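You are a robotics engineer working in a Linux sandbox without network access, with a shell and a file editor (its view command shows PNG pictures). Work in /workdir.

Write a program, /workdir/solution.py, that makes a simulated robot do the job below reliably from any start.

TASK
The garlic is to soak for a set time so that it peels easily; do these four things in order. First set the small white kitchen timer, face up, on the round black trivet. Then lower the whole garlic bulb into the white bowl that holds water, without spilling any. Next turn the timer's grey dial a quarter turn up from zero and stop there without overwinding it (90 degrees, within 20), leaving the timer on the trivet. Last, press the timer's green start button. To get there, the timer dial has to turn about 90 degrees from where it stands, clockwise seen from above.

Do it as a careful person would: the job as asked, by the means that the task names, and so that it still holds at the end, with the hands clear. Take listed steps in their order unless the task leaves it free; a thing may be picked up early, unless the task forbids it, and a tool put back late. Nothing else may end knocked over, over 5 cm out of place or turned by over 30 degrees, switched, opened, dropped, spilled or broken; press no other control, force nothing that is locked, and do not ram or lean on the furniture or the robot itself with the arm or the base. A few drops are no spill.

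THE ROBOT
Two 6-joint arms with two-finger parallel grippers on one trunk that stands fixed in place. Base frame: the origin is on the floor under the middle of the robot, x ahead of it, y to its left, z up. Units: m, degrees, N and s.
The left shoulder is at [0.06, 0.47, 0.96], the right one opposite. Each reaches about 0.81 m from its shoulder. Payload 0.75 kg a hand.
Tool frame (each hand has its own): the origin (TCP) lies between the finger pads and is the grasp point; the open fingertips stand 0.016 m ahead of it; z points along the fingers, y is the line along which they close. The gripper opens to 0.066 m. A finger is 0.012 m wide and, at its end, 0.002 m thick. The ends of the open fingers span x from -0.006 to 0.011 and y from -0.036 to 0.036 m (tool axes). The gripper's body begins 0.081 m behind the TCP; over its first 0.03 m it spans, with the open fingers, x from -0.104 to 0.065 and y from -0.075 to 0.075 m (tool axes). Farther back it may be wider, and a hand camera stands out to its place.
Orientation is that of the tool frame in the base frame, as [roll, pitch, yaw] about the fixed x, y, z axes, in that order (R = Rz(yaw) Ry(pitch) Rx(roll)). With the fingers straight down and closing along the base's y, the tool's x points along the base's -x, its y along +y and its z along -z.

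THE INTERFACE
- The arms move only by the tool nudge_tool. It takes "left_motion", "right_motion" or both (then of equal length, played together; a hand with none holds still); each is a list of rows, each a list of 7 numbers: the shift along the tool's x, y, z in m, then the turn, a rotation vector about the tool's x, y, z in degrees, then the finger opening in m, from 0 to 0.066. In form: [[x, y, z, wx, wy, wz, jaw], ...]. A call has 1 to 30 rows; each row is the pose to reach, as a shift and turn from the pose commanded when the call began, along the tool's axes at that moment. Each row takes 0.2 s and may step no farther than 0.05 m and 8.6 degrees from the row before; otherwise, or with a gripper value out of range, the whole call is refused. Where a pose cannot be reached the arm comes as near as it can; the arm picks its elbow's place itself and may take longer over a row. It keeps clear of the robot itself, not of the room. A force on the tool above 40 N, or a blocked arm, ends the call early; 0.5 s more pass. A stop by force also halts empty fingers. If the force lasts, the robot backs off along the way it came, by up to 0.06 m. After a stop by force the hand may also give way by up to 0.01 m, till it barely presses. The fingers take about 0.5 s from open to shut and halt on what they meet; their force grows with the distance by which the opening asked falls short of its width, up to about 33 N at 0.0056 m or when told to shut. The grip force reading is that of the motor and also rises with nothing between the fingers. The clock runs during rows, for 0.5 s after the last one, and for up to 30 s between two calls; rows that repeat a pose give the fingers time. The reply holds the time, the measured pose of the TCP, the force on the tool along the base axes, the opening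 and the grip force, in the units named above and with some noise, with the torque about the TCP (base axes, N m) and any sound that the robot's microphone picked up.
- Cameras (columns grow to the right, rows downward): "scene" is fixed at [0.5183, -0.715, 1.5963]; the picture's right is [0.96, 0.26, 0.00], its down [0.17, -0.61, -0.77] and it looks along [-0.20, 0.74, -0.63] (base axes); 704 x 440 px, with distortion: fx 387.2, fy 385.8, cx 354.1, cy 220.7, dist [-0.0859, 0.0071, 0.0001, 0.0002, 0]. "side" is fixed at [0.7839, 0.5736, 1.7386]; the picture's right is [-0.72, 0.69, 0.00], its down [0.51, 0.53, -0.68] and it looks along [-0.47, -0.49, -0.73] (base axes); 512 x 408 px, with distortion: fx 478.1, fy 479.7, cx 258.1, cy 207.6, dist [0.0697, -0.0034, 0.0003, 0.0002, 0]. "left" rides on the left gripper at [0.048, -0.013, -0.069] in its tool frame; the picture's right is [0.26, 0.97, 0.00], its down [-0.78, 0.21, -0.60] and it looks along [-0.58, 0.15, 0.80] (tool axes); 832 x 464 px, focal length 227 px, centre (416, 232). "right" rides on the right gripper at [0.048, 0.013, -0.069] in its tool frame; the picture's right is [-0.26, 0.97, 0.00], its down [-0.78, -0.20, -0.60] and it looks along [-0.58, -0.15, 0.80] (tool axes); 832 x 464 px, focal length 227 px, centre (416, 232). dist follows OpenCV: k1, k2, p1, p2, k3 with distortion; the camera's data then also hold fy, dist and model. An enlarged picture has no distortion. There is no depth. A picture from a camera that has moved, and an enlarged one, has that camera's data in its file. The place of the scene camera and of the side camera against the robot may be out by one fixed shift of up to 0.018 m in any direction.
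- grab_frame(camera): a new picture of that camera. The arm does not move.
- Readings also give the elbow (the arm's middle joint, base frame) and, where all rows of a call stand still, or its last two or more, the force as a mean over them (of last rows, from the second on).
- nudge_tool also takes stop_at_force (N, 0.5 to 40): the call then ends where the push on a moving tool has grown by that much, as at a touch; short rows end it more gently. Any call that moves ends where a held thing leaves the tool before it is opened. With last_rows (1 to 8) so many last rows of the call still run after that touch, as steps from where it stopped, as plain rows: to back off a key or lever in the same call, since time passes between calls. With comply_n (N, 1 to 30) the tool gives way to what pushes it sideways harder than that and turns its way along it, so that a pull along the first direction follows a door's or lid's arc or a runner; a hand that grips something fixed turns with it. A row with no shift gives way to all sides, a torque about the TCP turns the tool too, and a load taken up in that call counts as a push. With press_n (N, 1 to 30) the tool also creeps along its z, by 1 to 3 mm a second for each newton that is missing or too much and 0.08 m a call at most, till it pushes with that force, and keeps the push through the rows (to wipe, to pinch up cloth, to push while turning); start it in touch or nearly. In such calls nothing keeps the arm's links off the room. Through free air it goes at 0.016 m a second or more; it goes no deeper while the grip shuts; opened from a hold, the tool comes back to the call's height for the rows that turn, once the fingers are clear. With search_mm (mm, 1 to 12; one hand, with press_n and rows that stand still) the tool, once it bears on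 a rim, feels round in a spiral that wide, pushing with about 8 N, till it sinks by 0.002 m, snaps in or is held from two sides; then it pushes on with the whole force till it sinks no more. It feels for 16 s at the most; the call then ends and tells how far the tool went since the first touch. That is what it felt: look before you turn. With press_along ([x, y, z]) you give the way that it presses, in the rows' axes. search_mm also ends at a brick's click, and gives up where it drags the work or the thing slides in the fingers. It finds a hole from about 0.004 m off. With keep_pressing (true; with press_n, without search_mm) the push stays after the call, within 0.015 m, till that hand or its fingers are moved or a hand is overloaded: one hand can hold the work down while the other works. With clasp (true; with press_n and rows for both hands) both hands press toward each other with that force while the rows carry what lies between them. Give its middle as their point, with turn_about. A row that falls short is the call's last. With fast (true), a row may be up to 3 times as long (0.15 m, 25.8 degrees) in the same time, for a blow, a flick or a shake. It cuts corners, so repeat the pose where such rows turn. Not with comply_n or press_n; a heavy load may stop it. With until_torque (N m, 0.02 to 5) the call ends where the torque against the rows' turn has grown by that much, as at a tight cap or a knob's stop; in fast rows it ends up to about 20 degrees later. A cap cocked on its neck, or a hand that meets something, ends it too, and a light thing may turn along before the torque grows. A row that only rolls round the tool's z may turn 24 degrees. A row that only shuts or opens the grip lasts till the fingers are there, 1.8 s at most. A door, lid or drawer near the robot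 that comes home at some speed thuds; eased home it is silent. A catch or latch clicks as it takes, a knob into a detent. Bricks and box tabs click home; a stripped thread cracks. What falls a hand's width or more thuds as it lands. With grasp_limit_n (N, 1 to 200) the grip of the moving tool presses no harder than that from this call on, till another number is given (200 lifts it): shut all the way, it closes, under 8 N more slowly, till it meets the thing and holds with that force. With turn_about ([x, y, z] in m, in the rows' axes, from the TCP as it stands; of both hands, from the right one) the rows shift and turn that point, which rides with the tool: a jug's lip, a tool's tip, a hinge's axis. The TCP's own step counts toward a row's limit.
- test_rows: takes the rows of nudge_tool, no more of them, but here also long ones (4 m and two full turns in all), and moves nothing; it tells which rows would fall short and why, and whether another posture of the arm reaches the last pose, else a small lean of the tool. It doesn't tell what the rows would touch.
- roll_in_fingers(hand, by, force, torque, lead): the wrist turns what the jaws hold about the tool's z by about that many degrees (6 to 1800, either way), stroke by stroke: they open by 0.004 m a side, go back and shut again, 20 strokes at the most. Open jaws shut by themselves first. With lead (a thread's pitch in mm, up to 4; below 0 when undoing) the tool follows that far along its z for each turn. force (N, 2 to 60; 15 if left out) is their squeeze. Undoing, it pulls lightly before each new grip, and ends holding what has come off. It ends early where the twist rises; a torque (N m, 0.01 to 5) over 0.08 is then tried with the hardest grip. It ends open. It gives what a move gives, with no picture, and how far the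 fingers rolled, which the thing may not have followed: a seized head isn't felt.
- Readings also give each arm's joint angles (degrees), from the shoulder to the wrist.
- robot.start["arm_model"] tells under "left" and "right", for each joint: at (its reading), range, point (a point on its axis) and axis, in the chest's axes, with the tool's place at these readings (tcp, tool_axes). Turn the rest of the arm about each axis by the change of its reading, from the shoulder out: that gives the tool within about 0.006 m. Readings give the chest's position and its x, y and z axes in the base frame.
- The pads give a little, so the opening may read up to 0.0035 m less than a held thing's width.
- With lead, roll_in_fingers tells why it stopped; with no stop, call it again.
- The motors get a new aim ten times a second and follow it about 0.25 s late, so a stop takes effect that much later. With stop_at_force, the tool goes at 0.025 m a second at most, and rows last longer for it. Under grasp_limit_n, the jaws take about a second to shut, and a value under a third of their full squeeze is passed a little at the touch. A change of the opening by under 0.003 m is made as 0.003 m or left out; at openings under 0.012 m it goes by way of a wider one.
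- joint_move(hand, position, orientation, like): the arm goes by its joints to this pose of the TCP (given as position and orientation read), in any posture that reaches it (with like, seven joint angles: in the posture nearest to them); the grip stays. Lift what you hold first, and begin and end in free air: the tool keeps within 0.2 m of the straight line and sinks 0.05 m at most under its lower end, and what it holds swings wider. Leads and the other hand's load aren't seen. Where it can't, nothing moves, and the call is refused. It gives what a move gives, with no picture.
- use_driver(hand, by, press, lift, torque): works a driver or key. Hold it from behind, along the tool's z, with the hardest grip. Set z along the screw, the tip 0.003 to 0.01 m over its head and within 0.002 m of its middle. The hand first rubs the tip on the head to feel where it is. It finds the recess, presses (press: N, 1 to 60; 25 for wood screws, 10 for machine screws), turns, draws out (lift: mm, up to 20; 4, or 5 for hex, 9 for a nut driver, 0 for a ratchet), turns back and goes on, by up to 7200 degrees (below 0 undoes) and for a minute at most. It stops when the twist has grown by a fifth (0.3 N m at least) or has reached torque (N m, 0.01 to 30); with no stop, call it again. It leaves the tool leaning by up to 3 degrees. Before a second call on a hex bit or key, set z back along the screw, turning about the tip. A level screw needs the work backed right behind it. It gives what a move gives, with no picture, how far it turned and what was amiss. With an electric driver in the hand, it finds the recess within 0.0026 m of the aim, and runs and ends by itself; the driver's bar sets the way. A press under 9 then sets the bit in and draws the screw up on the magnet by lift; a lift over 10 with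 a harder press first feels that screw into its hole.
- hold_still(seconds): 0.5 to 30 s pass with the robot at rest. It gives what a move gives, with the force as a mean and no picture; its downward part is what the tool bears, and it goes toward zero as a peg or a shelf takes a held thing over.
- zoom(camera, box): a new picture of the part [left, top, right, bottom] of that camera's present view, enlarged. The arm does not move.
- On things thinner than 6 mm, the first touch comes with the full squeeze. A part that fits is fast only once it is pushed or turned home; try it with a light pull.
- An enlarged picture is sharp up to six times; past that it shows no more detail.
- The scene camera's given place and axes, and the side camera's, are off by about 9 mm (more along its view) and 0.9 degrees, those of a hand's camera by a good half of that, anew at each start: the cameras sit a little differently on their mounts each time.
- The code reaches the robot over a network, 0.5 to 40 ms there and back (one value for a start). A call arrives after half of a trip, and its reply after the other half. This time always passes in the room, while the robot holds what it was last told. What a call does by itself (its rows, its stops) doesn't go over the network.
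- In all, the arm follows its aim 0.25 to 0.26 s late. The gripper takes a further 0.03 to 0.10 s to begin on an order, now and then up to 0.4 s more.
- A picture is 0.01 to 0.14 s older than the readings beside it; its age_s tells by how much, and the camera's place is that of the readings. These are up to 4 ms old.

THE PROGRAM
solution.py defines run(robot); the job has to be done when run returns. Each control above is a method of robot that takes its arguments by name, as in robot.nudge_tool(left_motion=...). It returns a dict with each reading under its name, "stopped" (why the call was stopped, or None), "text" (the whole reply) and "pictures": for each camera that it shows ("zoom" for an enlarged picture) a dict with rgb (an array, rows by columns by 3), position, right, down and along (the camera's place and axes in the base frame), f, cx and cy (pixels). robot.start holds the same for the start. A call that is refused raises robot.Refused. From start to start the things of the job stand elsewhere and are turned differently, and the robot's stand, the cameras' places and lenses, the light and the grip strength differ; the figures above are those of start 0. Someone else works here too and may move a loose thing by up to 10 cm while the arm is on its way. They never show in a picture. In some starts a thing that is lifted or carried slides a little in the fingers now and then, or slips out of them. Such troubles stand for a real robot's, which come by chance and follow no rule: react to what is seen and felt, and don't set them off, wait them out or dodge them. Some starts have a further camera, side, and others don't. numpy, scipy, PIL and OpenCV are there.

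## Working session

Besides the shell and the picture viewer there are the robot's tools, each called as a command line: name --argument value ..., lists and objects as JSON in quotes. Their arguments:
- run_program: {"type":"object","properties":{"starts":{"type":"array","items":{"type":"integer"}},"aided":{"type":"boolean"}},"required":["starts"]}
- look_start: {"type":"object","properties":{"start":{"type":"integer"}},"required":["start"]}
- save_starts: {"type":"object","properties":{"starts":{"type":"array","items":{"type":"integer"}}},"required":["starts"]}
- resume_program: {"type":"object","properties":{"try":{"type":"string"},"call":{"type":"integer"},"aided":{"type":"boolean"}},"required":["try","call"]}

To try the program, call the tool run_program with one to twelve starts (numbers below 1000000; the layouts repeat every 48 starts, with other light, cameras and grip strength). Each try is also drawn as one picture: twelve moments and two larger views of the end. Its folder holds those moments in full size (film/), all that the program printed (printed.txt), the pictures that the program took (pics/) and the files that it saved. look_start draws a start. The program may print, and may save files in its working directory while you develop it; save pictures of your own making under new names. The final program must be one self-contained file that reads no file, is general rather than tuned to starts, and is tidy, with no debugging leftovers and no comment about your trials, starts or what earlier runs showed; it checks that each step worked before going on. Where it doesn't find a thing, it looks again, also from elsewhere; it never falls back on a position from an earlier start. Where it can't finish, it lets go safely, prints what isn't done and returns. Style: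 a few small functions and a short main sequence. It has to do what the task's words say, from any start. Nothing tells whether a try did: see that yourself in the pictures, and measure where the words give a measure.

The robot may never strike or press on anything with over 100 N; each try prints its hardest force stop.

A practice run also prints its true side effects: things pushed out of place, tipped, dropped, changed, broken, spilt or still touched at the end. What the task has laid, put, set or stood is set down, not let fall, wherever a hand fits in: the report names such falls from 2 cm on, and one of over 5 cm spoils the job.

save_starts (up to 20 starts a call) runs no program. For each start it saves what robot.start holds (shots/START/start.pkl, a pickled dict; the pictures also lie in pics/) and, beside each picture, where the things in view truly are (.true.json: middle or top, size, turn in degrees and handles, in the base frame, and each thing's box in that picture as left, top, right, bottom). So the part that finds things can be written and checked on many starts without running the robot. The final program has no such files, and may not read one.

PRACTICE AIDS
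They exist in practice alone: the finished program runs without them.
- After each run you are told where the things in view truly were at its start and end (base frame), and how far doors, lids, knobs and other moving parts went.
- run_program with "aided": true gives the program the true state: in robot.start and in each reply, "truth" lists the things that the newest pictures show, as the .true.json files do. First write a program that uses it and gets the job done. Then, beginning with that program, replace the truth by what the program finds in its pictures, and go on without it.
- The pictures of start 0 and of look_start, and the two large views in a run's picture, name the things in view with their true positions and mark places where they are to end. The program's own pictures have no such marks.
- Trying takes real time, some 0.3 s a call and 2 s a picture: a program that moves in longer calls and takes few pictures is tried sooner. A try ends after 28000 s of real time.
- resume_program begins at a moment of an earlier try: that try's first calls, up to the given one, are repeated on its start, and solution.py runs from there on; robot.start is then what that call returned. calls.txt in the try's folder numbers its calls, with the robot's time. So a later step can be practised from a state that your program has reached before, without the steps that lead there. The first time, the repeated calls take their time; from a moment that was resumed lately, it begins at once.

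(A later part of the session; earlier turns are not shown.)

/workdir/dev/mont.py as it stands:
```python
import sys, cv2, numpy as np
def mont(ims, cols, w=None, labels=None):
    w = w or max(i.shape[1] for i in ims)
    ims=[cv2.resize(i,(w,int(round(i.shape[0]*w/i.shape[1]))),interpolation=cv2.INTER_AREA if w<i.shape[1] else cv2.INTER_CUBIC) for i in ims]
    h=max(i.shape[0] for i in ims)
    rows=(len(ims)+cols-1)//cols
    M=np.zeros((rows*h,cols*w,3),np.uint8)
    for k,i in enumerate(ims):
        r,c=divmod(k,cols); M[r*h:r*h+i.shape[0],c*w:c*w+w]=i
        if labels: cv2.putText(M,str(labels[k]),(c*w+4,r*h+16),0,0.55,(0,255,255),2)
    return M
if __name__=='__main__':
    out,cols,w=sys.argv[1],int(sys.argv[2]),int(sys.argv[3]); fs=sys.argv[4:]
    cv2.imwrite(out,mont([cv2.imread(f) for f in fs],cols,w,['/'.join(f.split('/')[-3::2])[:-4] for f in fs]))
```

View /workdir/pics/m1.png

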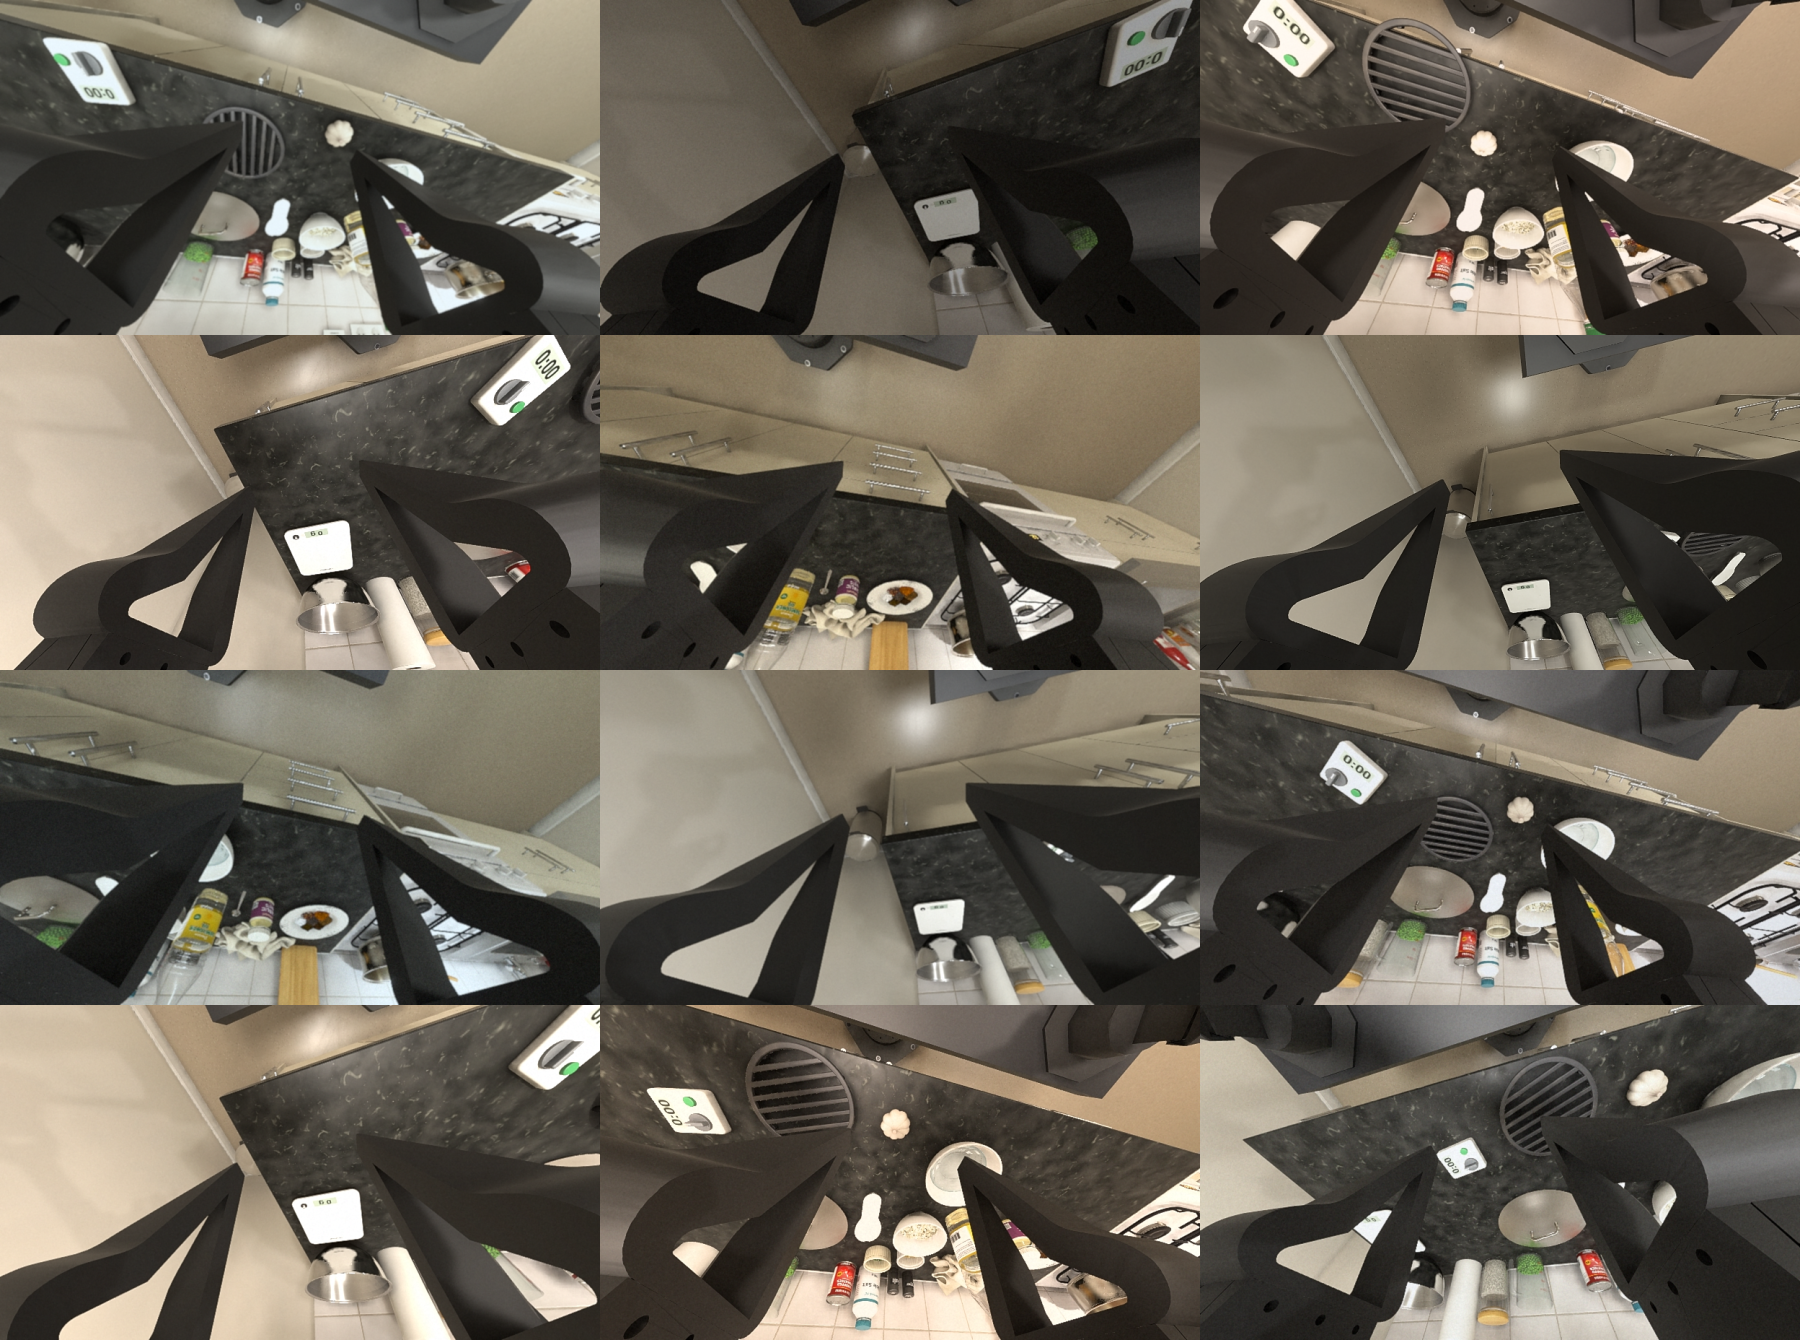

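```bash
cd /workdir; cat > solution.py <<'E'
import numpy as np, pickle
from scipy.spatial.transform import Rotation as Rot
LOG=[]
def pose(r, h):
    return np.array(r[h+'_position']), Rot.from_euler('xyz', r[h+'_orientation'], degrees=True).as_matrix()
def att(yaw, lean=0):
    return Rot.from_euler('ZY', [yaw, -lean], degrees=True).as_matrix() @ np.diag([-1., 1, -1])
class A:
    def __init__(s, robot, h):
        s.robot, s.h, s.r, s.jaw = robot, h, robot.start, 0.066
        s.p, s.R = pose(s.r, h)
        s.S=np.array([.06,.47 if h=='left' else -.47,.96])
    def go(s, p, R, jaw=None, step=0.03, hold=0, tag='', **kw):
        if jaw is not None: s.jaw = jaw
        p0, R0 = s.p, s.R
        d = R0.T @ (np.array(p) - p0); w = Rot.from_matrix(R0.T @ R).as_rotvec(degrees=True)
        n = int(max(1, np.ceil(np.linalg.norm(d)/step), np.ceil(np.linalg.norm(w)/8)))
        rows = [[*(d*k/n), *(w*k/n), s.jaw] for k in range(1, n+1)]
        rows += [rows[-1]]*hold
        s.r = s.robot.nudge_tool(**{s.h+'_motion': [[float(x) for x in r] for r in rows]}, **kw)
        s.p, s.R = np.array(p,float), R
        LOG.append(dict(kind='go',tag=tag,h=s.h,p=s.p,R=R,r={k:v for k,v in s.r.items() if k not in('pictures','text')}))
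    def pic(s, tag, box=None, cam=None):
        r = s.robot.zoom(camera=cam or s.h, box=box) if box else s.robot.grab_frame(camera=cam or s.h)
        LOG.append(dict(kind='pic',tag=tag,h=s.h,p=s.p,R=s.R,r={k:v for k,v in s.r.items() if k not in('pictures','text')},pic=list(r['pictures'].values())[0],truth=r.get('truth')))
        return r
def run(robot):
    T = {t['name']: t for t in robot.start['truth']}
    L, a = A(robot,'left'), A(robot, 'right')
    for h in (L,a):
        h.go(h.S+[.32,0,.36], att(0,65),hold=2)
        for j in (0.066,0.04,0.014):
            h.go(h.p,h.R,jaw=j,hold=3)
            h.pic('finger',[236,110,596,311])
        h.go(h.S+[.24,0,.22], att(0),jaw=.066)
    for k,(dy,lean,off) in enumerate([(0,0,[0,0,.12]),(0,0,[0,0,.05]),(0,0,[0,0,.05]),(60,0,[0,0,.04]),(-60,0,[0,0,.04]),(0,25,[-.01,0,.05]),(45,35,[-.015,-.015,.05]),(-45,35,[-.015,.015,.05]),(0,42,[-.025,0,.05])]):
        d = np.array(T['timer dial']['centre'])
        az=np.degrees(np.arctan2(*(d-a.S)[1::-1]))
        R=att(az+dy,lean); p=d+Rot.from_euler('z',az,degrees=True).apply(off)
        if np.linalg.norm(p-.2*R[:,2]-a.S)>.6: continue
        a.go(p,R,hold=2)
        r=a.pic('timer')
        T.update({t['name']: t for t in r['truth']})
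    p0=a.S+[.36,.25,.12]; R=att(35,10)
    a.go(p0,R,hold=2)
    for ax in np.eye(3):
        for k in [1,2,3,4,5,4,3,2,1,0,-1,-2,-3,-4,-5,-4,-3,-2,-1,0]:
            a.go(p0+ax*k*.004,R,tag='hyst')
    pickle.dump(LOG,open('log.pkl','wb'))
E
```

```text
(no output)
```

run_program --starts '[1,2,5,9]' --aided true

```text
start 1: the program ran to its end; ended at 88 s after 95 calls; force stops 0; side effects: none; picture: runs/005_start1/film.png
truly, at the start (base frame, m): kitchen timer middle [0.372, -0.11, 0.931], turned -80.0 degrees; trivet middle [0.453, 0.135, 0.929], turned 3.0 degrees; garlic bulb middle [0.368, 0.326, 0.946], turned 125.0 degrees; cereal bowl middle [0.45, 0.474, 0.954], turned -85.0 degrees; timer dial middle [0.352, -0.099, 0.948], turned to 0.0 degrees (shut 0.0, open 300.0); timer start button middle [0.356, -0.134, 0.945], slid to -0.0 (shut 0.0, open 0.002); kitchen scale tare button middle [0.619, -0.495, 0.939], slid to -0.0 (shut 0.0, open 0.002)
truly, at the end (base frame, m): kitchen timer middle [0.408, -0.172, 0.931], turned -86.0 degrees; trivet middle [0.453, 0.135, 0.929], turned 3.0 degrees; garlic bulb middle [0.368, 0.326, 0.946], turned 125.0 degrees; cereal bowl middle [0.45, 0.474, 0.954], turned -85.0 degrees; timer dial middle [0.389, -0.159, 0.948], turned to 0.0 degrees (shut 0.0, open 300.0); timer start button middle [0.389, -0.194, 0.945], slid to -0.0 (shut 0.0, open 0.002); lid middle [0.655, 0.52, 1.187], turned -120.0 degrees; kitchen scale tare button middle [0.619, -0.495, 0.939], slid to -0.0 (shut 0.0, open 0.002); sunflower oil bottle middle [0.655, 0.52, 1.056], turned -120.0 degrees; kitchen scale middle [0.705, -0.44, 0.929], turned -90.0 degrees; jar lid middle [0.655, 0.675, 1.02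], turned -130.0 degrees
truly, parts that move: timer dial turns from 0 (shut) to 300 (open) degrees: 0 at the start, 0 to 0 on the way, 0 at the end; timer start button slides from 0 (shut) to 2 (open) mm: -0 at the start, -0 to -0 on the way, -0 at the end; kitchen scale tare button slides from 0 (shut) to 2 (open) mm: -0 at the start, -0 to -0 on the way, -0 at the end

start 2: the program ran to its end; ended at 87 s after 95 calls; force stops 0; side effects: none; picture: runs/005_start2/film.png
truly, at the start (base frame, m): kitchen timer middle [0.335, -0.137, 0.931], turned 46.0 degrees; trivet middle [0.346, 0.055, 0.929], turned -90.0 degrees; garlic bulb middle [0.42, 0.19, 0.946], turned 175.0 degrees; cereal bowl middle [0.399, 0.42, 0.954], turned 49.0 degrees; timer dial middle [0.338, -0.16, 0.948], turned to 0.0 degrees (shut 0.0, open 300.0); timer start button middle [0.364, -0.136, 0.945], slid to -0.0 (shut 0.0, open 0.002); kitchen scale tare button middle [0.569, -0.545, 0.939], slid to -0.0 (shut 0.0, open 0.002); lid middle [0.605, 0.47, 1.187], turned -120.0 degrees; kitchen scale middle [0.655, -0.49, 0.929], turned -90.0 degrees; onion bowl middle [0.635, 0.345, 0.957], turned -90.0 degrees; sunflower oil bottle middle [0.605, 0.47, 1.056], turned -120.0 degrees; spoon rest middle [0.655, 0.21, 0.932], turned 2.0 degrees
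truly, at the end (base frame, m): kitchen timer middle [0.335, -0.137, 0.931], turned 46.0 degrees; trivet middle [0.346, 0.055, 0.929], turned -90.0 degrees; garlic bulb middle [0.42, 0.19, 0.946], turned 175.0 degrees; cereal bowl middle [0.399, 0.42, 0.954], turned 49.0 degrees; timer dial middle [0.338, -0.16, 0.948], turned to 0.0 degrees (shut 0.0, open 300.0); timer start button middle [0.364, -0.136, 0.945], slid to -0.0 (shut 0.0, open 0.002); lid middle [0.605, 0.47, 1.187], turned -120.0 degrees; sunflower oil bottle middle [0.605, 0.47, 1.056], turned -120.0 degrees; jar lid middle [0.605, 0.625, 1.02], turned -130.0 degrees; kitchen scale tare button middle [0.569, -0.545, 0.939], slid to -0.0 (shut 0.0, open 0.002); kitchen scale middle [0.655, -0.49, 0.929], turned -90.0 degrees; steel pot lid middle [0.71, 0.015, 0.951], turned -70.0 degrees; garlic paste jar middle [0.605, 0.625, 0.971], turned -130.0 degrees; onion bowl middle [0.635, 0.345, 0.957], turned -90.0 degrees; teaspoon middle [0.625, 0.55, 0.927], turned -10.0 degrees
truly, parts that move: timer dial turns from 0 (shut) to 300 (open) degrees: 0 at the start, 0 to 0 on the way, 0 at the end; timer start button slides from 0 (shut) to 2 (open) mm: -0 at the start, -0 to -0 on the way, -0 at the end; kitchen scale tare button slides from 0 (shut) to 2 (open) mm: -0 at the start, -0 to -0 on the way, -0 at the end

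start 5: the program ran to its end; ended at 76 s after 85 calls; force stops 0; side effects: none; picture: runs/005_start5/film.png
truly, at the start (base frame, m): kitchen timer middle [0.643, -0.289, 0.931], turned -114.0 degrees; trivet middle [0.64, -0.13, 0.929], turned -90.0 degrees; garlic bulb middle [0.533, 0.014, 0.946], turned 58.0 degrees; cereal bowl middle [0.566, 0.231, 0.954], turned -178.0 degrees; timer dial middle [0.632, -0.269, 0.948], turned to 0.0 degrees (shut 0.0, open 300.0); timer start button middle [0.616, -0.3, 0.945], slid to -0.0 (shut 0.0, open 0.002)
truly, at the end (base frame, m): kitchen timer middle [0.643, -0.289, 0.931], turned -114.0 degrees; trivet middle [0.64, -0.13, 0.929], turned -90.0 degrees; garlic bulb middle [0.533, 0.014, 0.946], turned 58.0 degrees; cereal bowl middle [0.566, 0.231, 0.954], turned -178.0 degrees; timer dial middle [0.632, -0.269, 0.948], turned to 0.0 degrees (shut 0.0, open 300.0); timer start button middle [0.616, -0.3, 0.945], slid to -0.0 (shut 0.0, open 0.002)
truly, parts that move: timer dial turns from 0 (shut) to 300 (open) degrees: 0 at the start, 0 to 0 on the way, 0 at the end; timer start button slides from 0 (shut) to 2 (open) mm: -0 at the start, -0 to -0 on the way, -0 at the end

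start 9: the program ran to its end; ended at 87 s after 95 calls; force stops 0; side effects: none; picture: runs/005_start9/film.png
truly, at the start (base frame, m): kitchen timer middle [0.517, -0.327, 0.931], turned 150.0 degrees; trivet middle [0.519, -0.155, 0.929], turned 0.0 degrees; garlic bulb middle [0.526, 0.078, 0.946], turned -60.0 degrees; cereal bowl middle [0.518, 0.318, 0.954], turned 12.0 degrees; timer dial middle [0.538, -0.318, 0.948], turned to 0.0 degrees (shut 0.0, open 300.0); timer start button middle [0.509, -0.299, 0.945], slid to -0.0 (shut 0.0, open 0.002)
truly, at the end (base frame, m): kitchen timer middle [0.517, -0.327, 0.931], turned 150.0 degrees; trivet middle [0.519, -0.155, 0.929], turned 0.0 degrees; garlic bulb middle [0.526, 0.078, 0.946], turned -60.0 degrees; cereal bowl middle [0.518, 0.318, 0.954], turned 12.0 degrees; timer dial middle [0.538, -0.318, 0.948], turned to 0.0 degrees (shut 0.0, open 300.0); timer start button middle [0.509, -0.299, 0.945], slid to -0.0 (shut 0.0, open 0.002)
truly, parts that move: timer dial turns from 0 (shut) to 300 (open) degrees: 0 at the start, 0 to 0 on the way, 0 at the end; timer start button slides from 0 (shut) to 2 (open) mm: -0 at the start, -0 to -0 on the way, -0 at the end; kitchen scale tare button slides from 0 (shut) to 2 (open) mm: -0 at the start, -0 to -0 on the way, -0 at the end
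```

```bash
cd /workdir; ls runs/005_start1; cat > dev/kin.py <<'E'
import numpy as np
from scipy.spatial.transform import Rotation as Rot
def pose(r, h):
    return np.array(r[h+'_position']), Rot.from_euler('xyz', r[h+'_orientation'], degrees=True).as_matrix()
def ik(h,p,R):
    S=np.array([.06,.47 if h=='left' else -.47,.96])
    w=p-.2*R[:,2]-S
    q1=np.arctan2(w[1],w[0]); r=np.hypot(w[0],w[1]); d=np.hypot(r,w[2])
    a,b=.3059,.3
    A=np.arccos(np.clip((a*a+d*d-b*b)/(2*a*d),-1,1)); B=np.arccos(np.clip((b*b+d*d-a*a)/(2*b*d),-1,1))
    el=np.arctan2(w[2],r)
    q2=np.pi/2-(el+A)-np.radians(11.31); q3=np.pi/2-(el-B)-q2
    M=Rot.from_euler('ZY',[q1,q2+q3]).as_matrix().T@R
    e=Rot.from_matrix(M).as_euler('ZYZ')
    return np.degrees([q1,q2,q3,*e])
E
python3 - <<'E'
import sys; sys.path.insert(0,'dev')
import pickle, numpy as np, cv2
from kin import *
from mont import mont
np.set_printoptions(precision=2,suppress=True,linewidth=200)
L=pickle.load(open('runs/005_start1/log.pkl','rb'))
for e in L:
    if e['kind']=='go' and e['h']=='right':
        p,R=pose(e['r'],'right')
        q=ik('right',p,R); qc=ik('right',e['p'],e['R'])
        print(e['tag'],(p-e['p'])*1000, q-qc, np.array(e['r']['right_contact_force']), q if not e['tag'] else '')
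ims=[]
for s in (1,2,5,9):
    L=pickle.load(open(f'runs/005_start{s}/log.pkl','rb'))
    ims+=[e['pic']['rgb'][...,::-1] for e in L if e['tag']=='finger'][0:6:2 if s!=1 else 1][:6]
cv2.imwrite('pics/m1.png',mont(ims,3,560))
E
```

```text
calls.txt
film
film.png
log.pkl
pics
printed.txt
solution.py
 [ 1.9 -0.5 -3.3] [-0.08  0.42 -0.06 -0.03  0.44  0.02] [ 7.2 -0.6 11.7] [ -0.08 -32.87  90.81  -0.03  57.86   0.02]
 [ 1.8 -0.4 -3.5] [-0.03  0.38  0.01 -0.07  0.41  0.07] [ 6.2 -0.1 10.2] [ -0.03 -32.91  90.87  -0.07  57.83   0.07]
 [ 1.6 -0.3 -3.3] [-0.02  0.2   0.28 -0.06  0.02  0.15] [ 6.7 -2.6 10.4] [ -0.02 -33.09  91.14  -0.06  57.44   0.15]
 [ 1.5 -0.3 -3.2] [-0.02  0.2   0.26 -0.06  0.05  0.15] [ 4.6 -2.1  3.3] [ -0.02 -33.09  91.12  -0.06  57.47   0.15]
 [-1.1  0.   5. ] [ 0.   -0.75 -0.38 -0.01 -0.37  0.2 ] [-0.6 -0.2  4.3] [  0.   -18.92  84.98  -0.01 112.44   0.2 ]
 [ 0.4 -2.4 -0.9] [-0.01 -0.3   0.65 -0.51 -0.15  0.49] [-12.4 -17.1  -9.7] [ 51.79  23.99  54.98  -0.51 101.24   0.49]
 [ 1.8 -1.2 -5.5] [-0.05  0.8  -0.2  -0.5   0.31  0.36] [6.5 7.9 5.2] [51.74 23.81 69.58 -0.5  87.51  0.36]
 [  2.2   1.5 -16.1] [ 0.17  2.26 -0.35 -0.51 -0.01 -0.1 ] [12.6 12.7  2.1] [43.56 21.15 75.8  -0.51 84.95 -0.1 ]
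 [  2.1   0.3 -12.5] [ 0.07  1.89 -0.47 -0.52  0.28  0.34] [13.1 11.3  3.1] [ 43.46  20.99  77.27  -0.52  83.42 -59.66]
 [  0.9  -0.3 -13.7] [ 0.1   1.75 -0.02 -0.48  0.08 -0.15] [ 5.8  5.5 -3.7] [43.49 20.85 77.73 -0.48 83.23 59.85]
 [  0.87   0.67 -12.6 ] [ 0.21  1.7  -0.11 -0.65  0.11  0.42] [10.7 12.2  2.5] [ 43.6    3.37 103.45  -0.65  49.88   0.42]
 [-1.2 -0.4 -1.6] [ 0.27 -0.06  0.16 -0.7  -0.1   0.29] [-12.4  -3.7  -3.2] [ 28.58   4.55 103.47  35.02  58.28 -75.29]
 [-1.  -2.5 -1.6] [ 0.04 -0.25  0.69 -0.36 -0.1   0.1 ] [ -5.6 -11.8  -3.7] [ 58.51   4.36 104.   -36.08  58.28  75.67]
 [ 1.17  1.07 -9.4 ] [ 0.15  1.57 -0.6  -0.75  0.83  0.71] [ 9.  12.   0.7] [ 43.54  -6.29 120.57  -0.75  25.52   0.71]
 [-1.5  0.5 -0.5] [ 0.44 -0.06  0.16 -0.61  0.1   0.09] [-12.8  -8.5  -8.7] [35.2   8.71 75.72 -0.57 85.77 -0.15]
hyst [-1.   0.4 -0.5] [ 0.41 -0.07  0.18 -0.66 -0.01  0.36] [-13.   -8.   -8.6] 
hyst [-1.5  0.9 -0.8] [ 0.51 -0.03  0.17 -0.67  0.05  0.45] [-12.8  -8.1  -9. ] 
hyst [-1.4  0.4 -0.4] [ 0.49 -0.07  0.15 -0.77  0.11  0.43] [-13.2  -7.7  -9. ] 
hyst [-0.7  0.5 -1.2] [ 0.44  0.04  0.15 -0.76 -0.01  0.38] [-13.7  -9.3  -8.8] 
hyst [-1.   0.6 -0.6] [ 0.52  0.01  0.08 -0.88  0.09  0.46] [-13.7  -9.7  -9.6] 
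hyst [ 2.5  0.4 -1.5] [ 0.23  0.67 -0.68 -0.83  0.29  0.17] [6.8 4.3 4.7] 
hyst [ 4.  -0.2 -7.2] [ 0.01  1.48 -0.82 -0.7   0.63 -0.16] [11.1  6.4  6.7] 
hyst [  4.1   2.1 -12.3] [ 0.21  2.11 -0.78 -0.63  0.56  0.04] [16.3 10.   7.2] 
hyst [  4.4   0.9 -12.7] [ 0.04  2.01 -0.54 -0.6   0.42 -0.12] [16.  10.4  7.9] 
hyst [  4.1   1.  -12.3] [ 0.08  1.9  -0.43 -0.61  0.33  0.02] [15.8  9.4  6.9] 
hyst [  3.8   1.1 -12.1] [ 0.06  1.86 -0.39 -0.49  0.33 -0.01] [15.3  9.4  7.4] 
hyst [  3.3   1.4 -11.5] [ 0.12  1.82 -0.43 -0.48  0.41 -0.04] [15.2 11.   7.6] 
hyst [  2.8   0.9 -11. ] [ 0.09  1.68 -0.32 -0.46  0.44 -0.07] [15.8 10.5  8. ] 
hyst [  3.2   1.5 -10.9] [ 0.12  1.82 -0.5  -0.46  0.49 -0.04] [15.1  9.9  6.5] 
hyst [  3.3   1.5 -10.9] [ 0.11  1.83 -0.5  -0.46  0.48  0.06] [14.3 10.1  6.4] 
hyst [ -0.6   0.9 -10.5] [ 0.38  1.13  0.33 -0.51  0.35  0.33] [ 2.1  3.2 -1. ] 
hyst [-1.4  0.9 -5.6] [ 0.46  0.43  0.41 -0.55  0.07  0.41] [-7.5 -3.3 -7.7] 
hyst [-1.5  0.1  0. ] [ 0.43 -0.16  0.2  -0.66  0.07  0.38] [-12.1  -7.8  -8. ] 
hyst [-1.9 -0.  -0.4] [ 0.45 -0.25  0.41 -0.66 -0.05  0.4 ] [-13.   -6.6  -8.5] 
hyst [-1.4 -0.2 -0.7] [ 0.43 -0.2   0.4  -0.76 -0.1   0.38] [-13.   -7.5  -8.8] 
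hyst [-0.4 -2.  -0.6] [ 0.08 -0.25  0.44 -0.58 -0.09 -0.07] [-11.8  -9.6  -8.8] 
hyst [-0.6 -0.9 -1.1] [ 0.17 -0.16  0.42 -0.5  -0.15  0.01] [-12.4  -9.3  -8.6] 
hyst [-0.6 -0.9 -1. ] [ 0.17 -0.16  0.4  -0.49 -0.13  0.01] [-11.9  -9.5  -8.1] 
hyst [-0.9 -1.2 -0.3] [ 0.17 -0.23  0.36 -0.51 -0.02  0.11] [-12.2 -10.7  -8.9] 
hyst [-0.4 -0.8 -0.8] [ 0.17 -0.1   0.29 -0.49 -0.07 -0.  ] [-12.5  -9.7  -9.1] 
hyst [ 0.5  1.7 -0.9] [ 0.38  0.36 -0.34 -0.55  0.1   0.31] [-0.2  0.6  1.1] 
hyst [ 0.9  1.9 -4.6] [ 0.41  0.89 -0.43 -0.64  0.36  0.35] [8.6 7.4 6.2] 
hyst [ 1.8  1.5 -8.7] [ 0.35  1.35 -0.34 -0.72  0.4   0.29] [12.   8.6  6.7] 
hyst [  2.7   2.6 -12.5] [ 0.4   1.86 -0.34 -0.74  0.29  0.35] [14.  11.3  6.8] 
hyst [  2.4   1.3 -12.3] [ 0.29  1.65 -0.08 -0.74  0.23  0.24] [15.1 12.   7.5] 
hyst [  2.5   2.1 -12.2] [ 0.34  1.75 -0.23 -0.66  0.27  0.28] [15.  11.3  6.3] 
hyst [  2.5   2.7 -11.7] [ 0.42  1.82 -0.41 -0.68  0.38  0.37] [15.1 11.3  6.9] 
hyst [  2.9   1.8 -11.6] [ 0.3   1.78 -0.36 -0.68  0.36  0.25] [15.1 10.5  6.9] 
hyst [  2.8   2.1 -11. ] [ 0.36  1.8  -0.49 -0.71  0.46  0.3 ] [14.6 10.7  6.9] 
hyst [  2.4   1.8 -11.6] [ 0.32  1.69 -0.21 -0.61  0.3   0.25] [14.9 11.1  6. ] 
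hyst [  1.6  -0.9 -11.4] [ 0.04  1.26  0.31 -0.56  0.2  -0.02] [ 2.  -0.4 -3.1] 
hyst [ 0.8 -1.1 -8.7] [ 0.02  0.79  0.48 -0.43  0.02 -0.05] [-5.1 -3.7 -6.9] 
hyst [ 0.2 -1.4 -5.4] [ 0.01  0.34  0.49 -0.39 -0.04 -0.16] [-8.2 -6.7 -7.1] 
hyst [-0.9 -1.5 -2.9] [ 0.08 -0.1   0.64 -0.39 -0.15 -0.09] [-10.4  -7.5  -8.3] 
hyst [-0.3 -1.5 -1.8] [ 0.04 -0.19  0.59 -0.39 -0.3  -0.03] [-12.2  -9.9  -8.5] 
hyst [-0.2 -1.3 -1.8] [ 0.05 -0.16  0.55 -0.39 -0.29 -0.02] [-11.2  -9.2  -7.8] 
hyst [-0.6 -1.4 -1. ] [ 0.08 -0.22  0.49 -0.4  -0.16 -0.  ] [-13.3  -8.7  -8.3] 
hyst [-0.4 -1.3 -0.6] [ 0.07 -0.17  0.34 -0.4  -0.07 -0.02] [-12.5  -9.1  -8.4] 
hyst [-0.5 -1.2 -0.6] [ 0.09 -0.18  0.35 -0.4  -0.07 -0.  ] [-12.1  -9.  -10.3] 
hyst [-0.7 -1.2 -1. ] [ 0.11 -0.23  0.5  -0.4  -0.17  0.01] [-12.5  -9.   -9.7] 
hyst [-0.4 -1.   2. ] [ 0.11 -0.12 -0.22 -0.4   0.34  0.01] [3.1 1.5 6.5] 
hyst [ 0.1 -0.7  2.1] [ 0.1  -0.   -0.4  -0.4   0.4   0.01] [2.5 1.7 6.5] 
hyst [ 0.7 -0.2  1.8] [ 0.11  0.14 -0.54 -0.4   0.4   0.03] [2.8 2.  6.3] 
hyst [ 0.5 -0.2  0.3] [ 0.12  0.21 -0.37 -0.39  0.35 -0.06] [4.3 2.7 5.9] 
hyst [ 0.6 -0.3  0.3] [ 0.15  0.29 -0.48 -0.49  0.49 -0.02] [4.3 2.9 7.7] 
hyst [ 0.8 -0.3 -0.4] [ 0.13  0.38 -0.48 -0.49  0.5  -0.03] [5.4 4.1 6.4] 
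hyst [ 0.8 -0.1 -0.6] [ 0.11  0.4  -0.47 -0.41  0.47  0.05] [6.3 2.7 6.6] 
hyst [1.2 0.2 0. ] [ 0.12  0.51 -0.73 -0.41  0.62  0.06] [6.  3.3 7.2] 
hyst [ 0.7 -0.2 -2.2] [ 0.16  0.49 -0.31 -0.52  0.42  0.12] [6.6 4.3 5.8] 
hyst [ 1.3  0.1 -1.4] [ 0.15  0.64 -0.66 -0.51  0.62  0.11] [6.6 3.4 6.3] 
hyst [ 0.8 -0.2 -5.1] [ 0.15  0.56  0.14 -0.52 -0.    0.12] [-7.7 -5.3 -8.1] 
hyst [ 0.6 -0.  -4.5] [ 0.19  0.47  0.15 -0.52 -0.03  0.15] [-8.1 -5.7 -7.6] 
hyst [ 0.8 -0.4 -4.9] [ 0.13  0.45  0.27 -0.51 -0.12  0.08] [-8.1 -7.5 -8.8] 
hyst [ 0.4 -0.5 -5.3] [ 0.15  0.42  0.37 -0.51 -0.09  0.09] [-8.3 -6.  -7.8] 
hyst [ 0.  -0.5 -4.6] [ 0.18  0.36  0.32 -0.52  0.02  0.12] [-6.8 -6.5 -9.4] 
```

View /workdir/pics/m1.png

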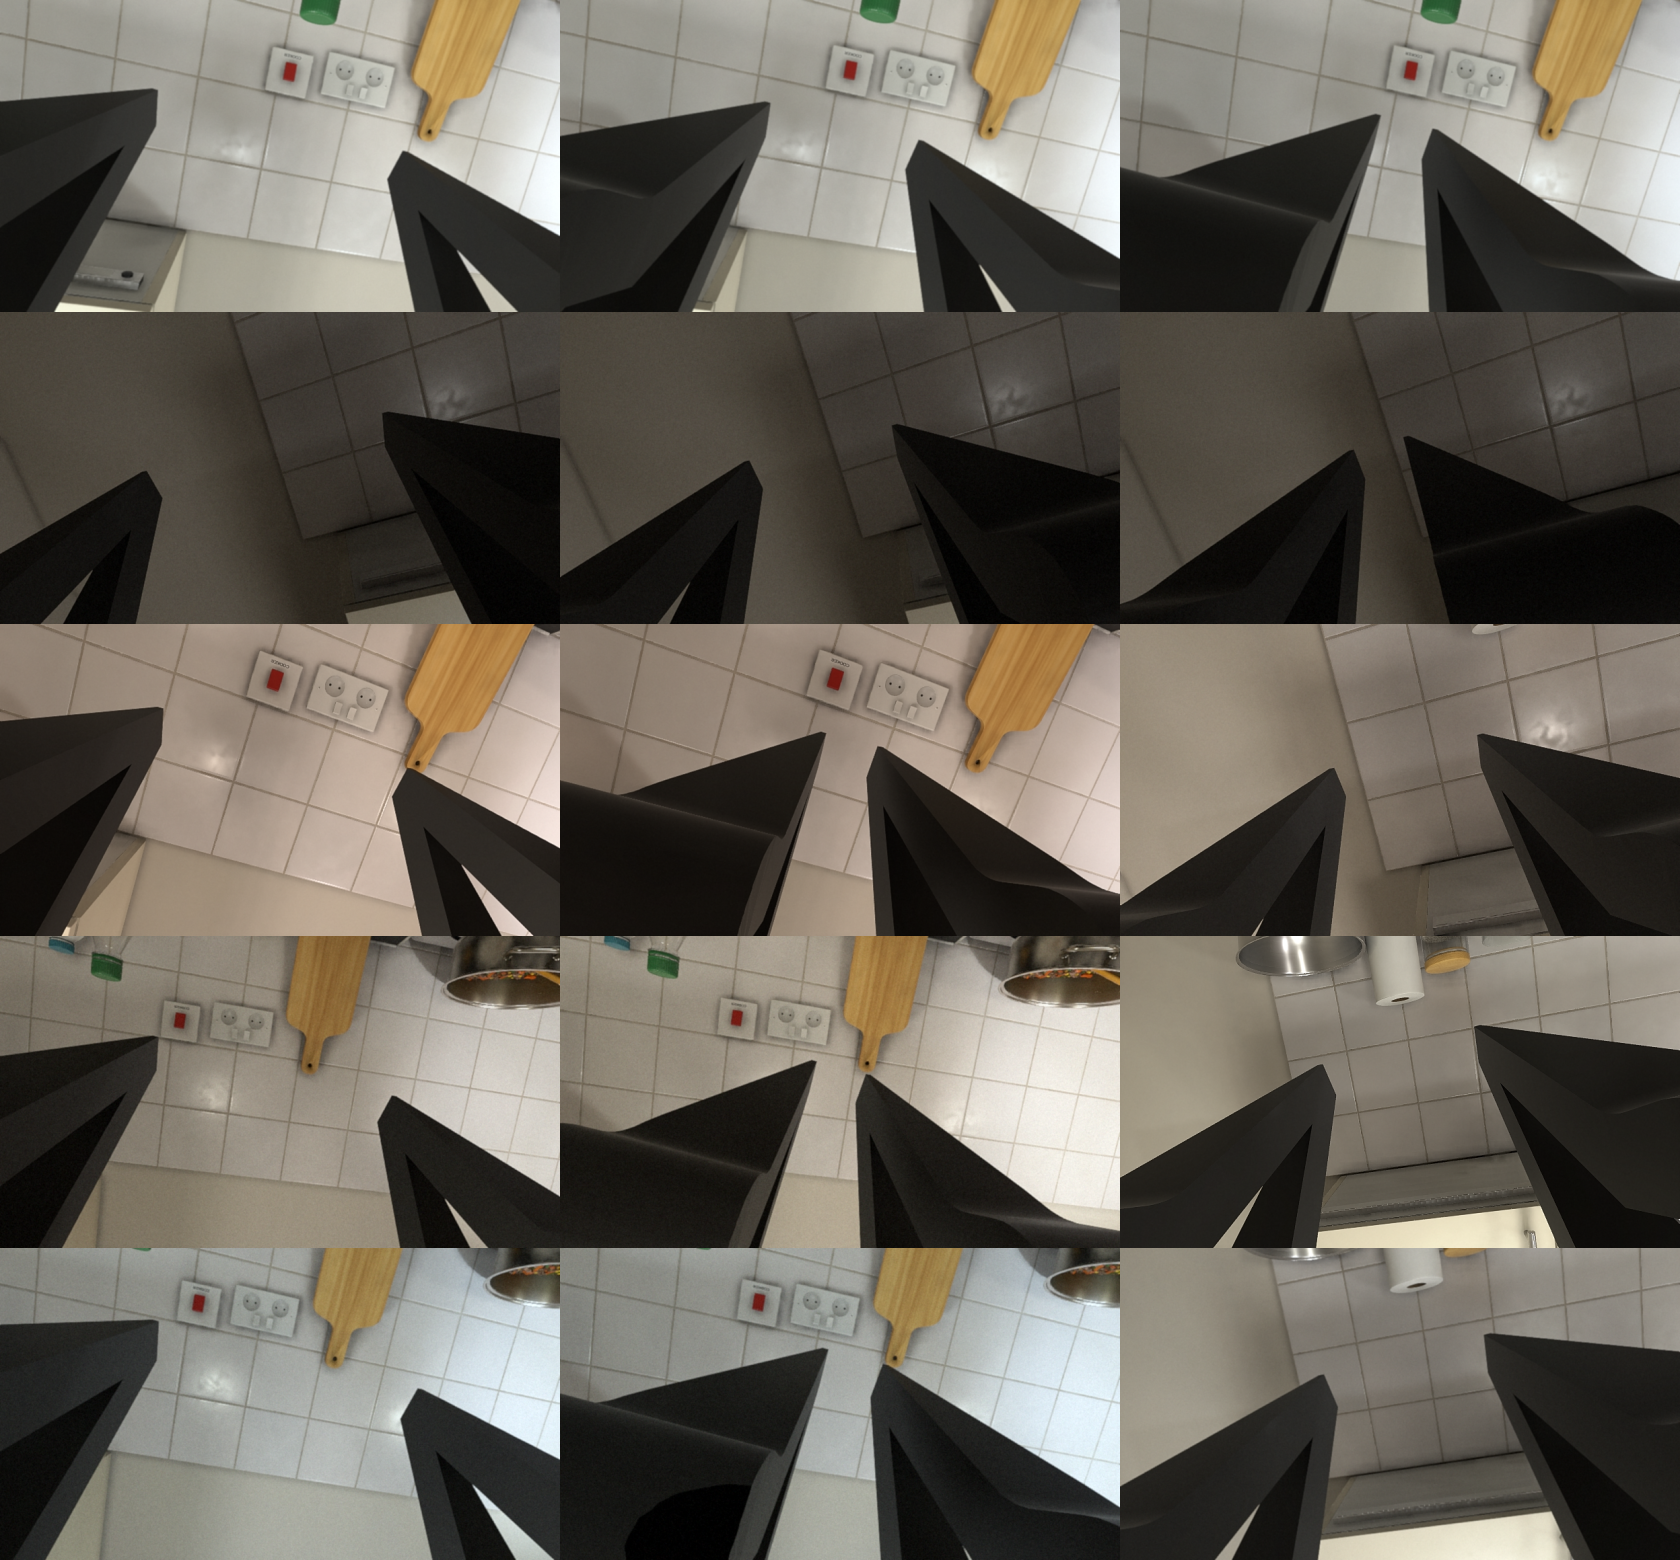

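```bash
cd /workdir; python3 - <<'E'
import sys; sys.path.insert(0,'dev')
import pickle, numpy as np, cv2
from kin import *
from mont import mont
np.set_printoptions(precision=2,suppress=True,linewidth=200)
ims=[]
for s in (1,2,5,9):
    L=pickle.load(open(f'runs/005_start{s}/log.pkl','rb'))
    Q=[];C=[];F=[]
    for e in L:
        if e['tag']=='hyst':
            p,R=pose(e['r'],'right'); Q.append(ik('right',p,R)); C.append(ik('right',e['p'],e['R']));F.append(e['r']['right_contact_force'])
    Q,C=np.array(Q),np.array(C); d=Q-C
    print(s,'lo',np.percentile(d,15,axis=0),'hi',np.percentile(d,85,axis=0), np.ptp(F,axis=0))
    if s in(1,9): ims+=[e['pic']['rgb'][...,::-1] for e in L if e['tag']=='timer'][2:]
cv2.imwrite('pics/m1.png',mont(ims[:14:1],3,560))
E
```

```text
1 lo [ 0.07 -0.16 -0.49 -0.7  -0.09 -0.04] hi [ 0.41  1.8   0.41 -0.4   0.46  0.36] [30.  22.7 18.3]
2 lo [-0.06 -0.18 -0.6  -0.46 -0.21 -0.18] hi [ 0.32  1.85  0.59 -0.27  0.42  0.25] [33.7 23.8 21. ]
5 lo [ 0.23  0.23 -0.54 -1.06  0.01  0.09] hi [ 0.57  2.41  0.66 -0.82  0.59  0.44] [35.2 26.5 19.8]
9 lo [ 0.18  0.04 -0.22 -0.97 -0.31  0.04] hi [ 0.55  2.18  0.84 -0.7   0.33  0.48] [32.5 22.6 17.4]
```

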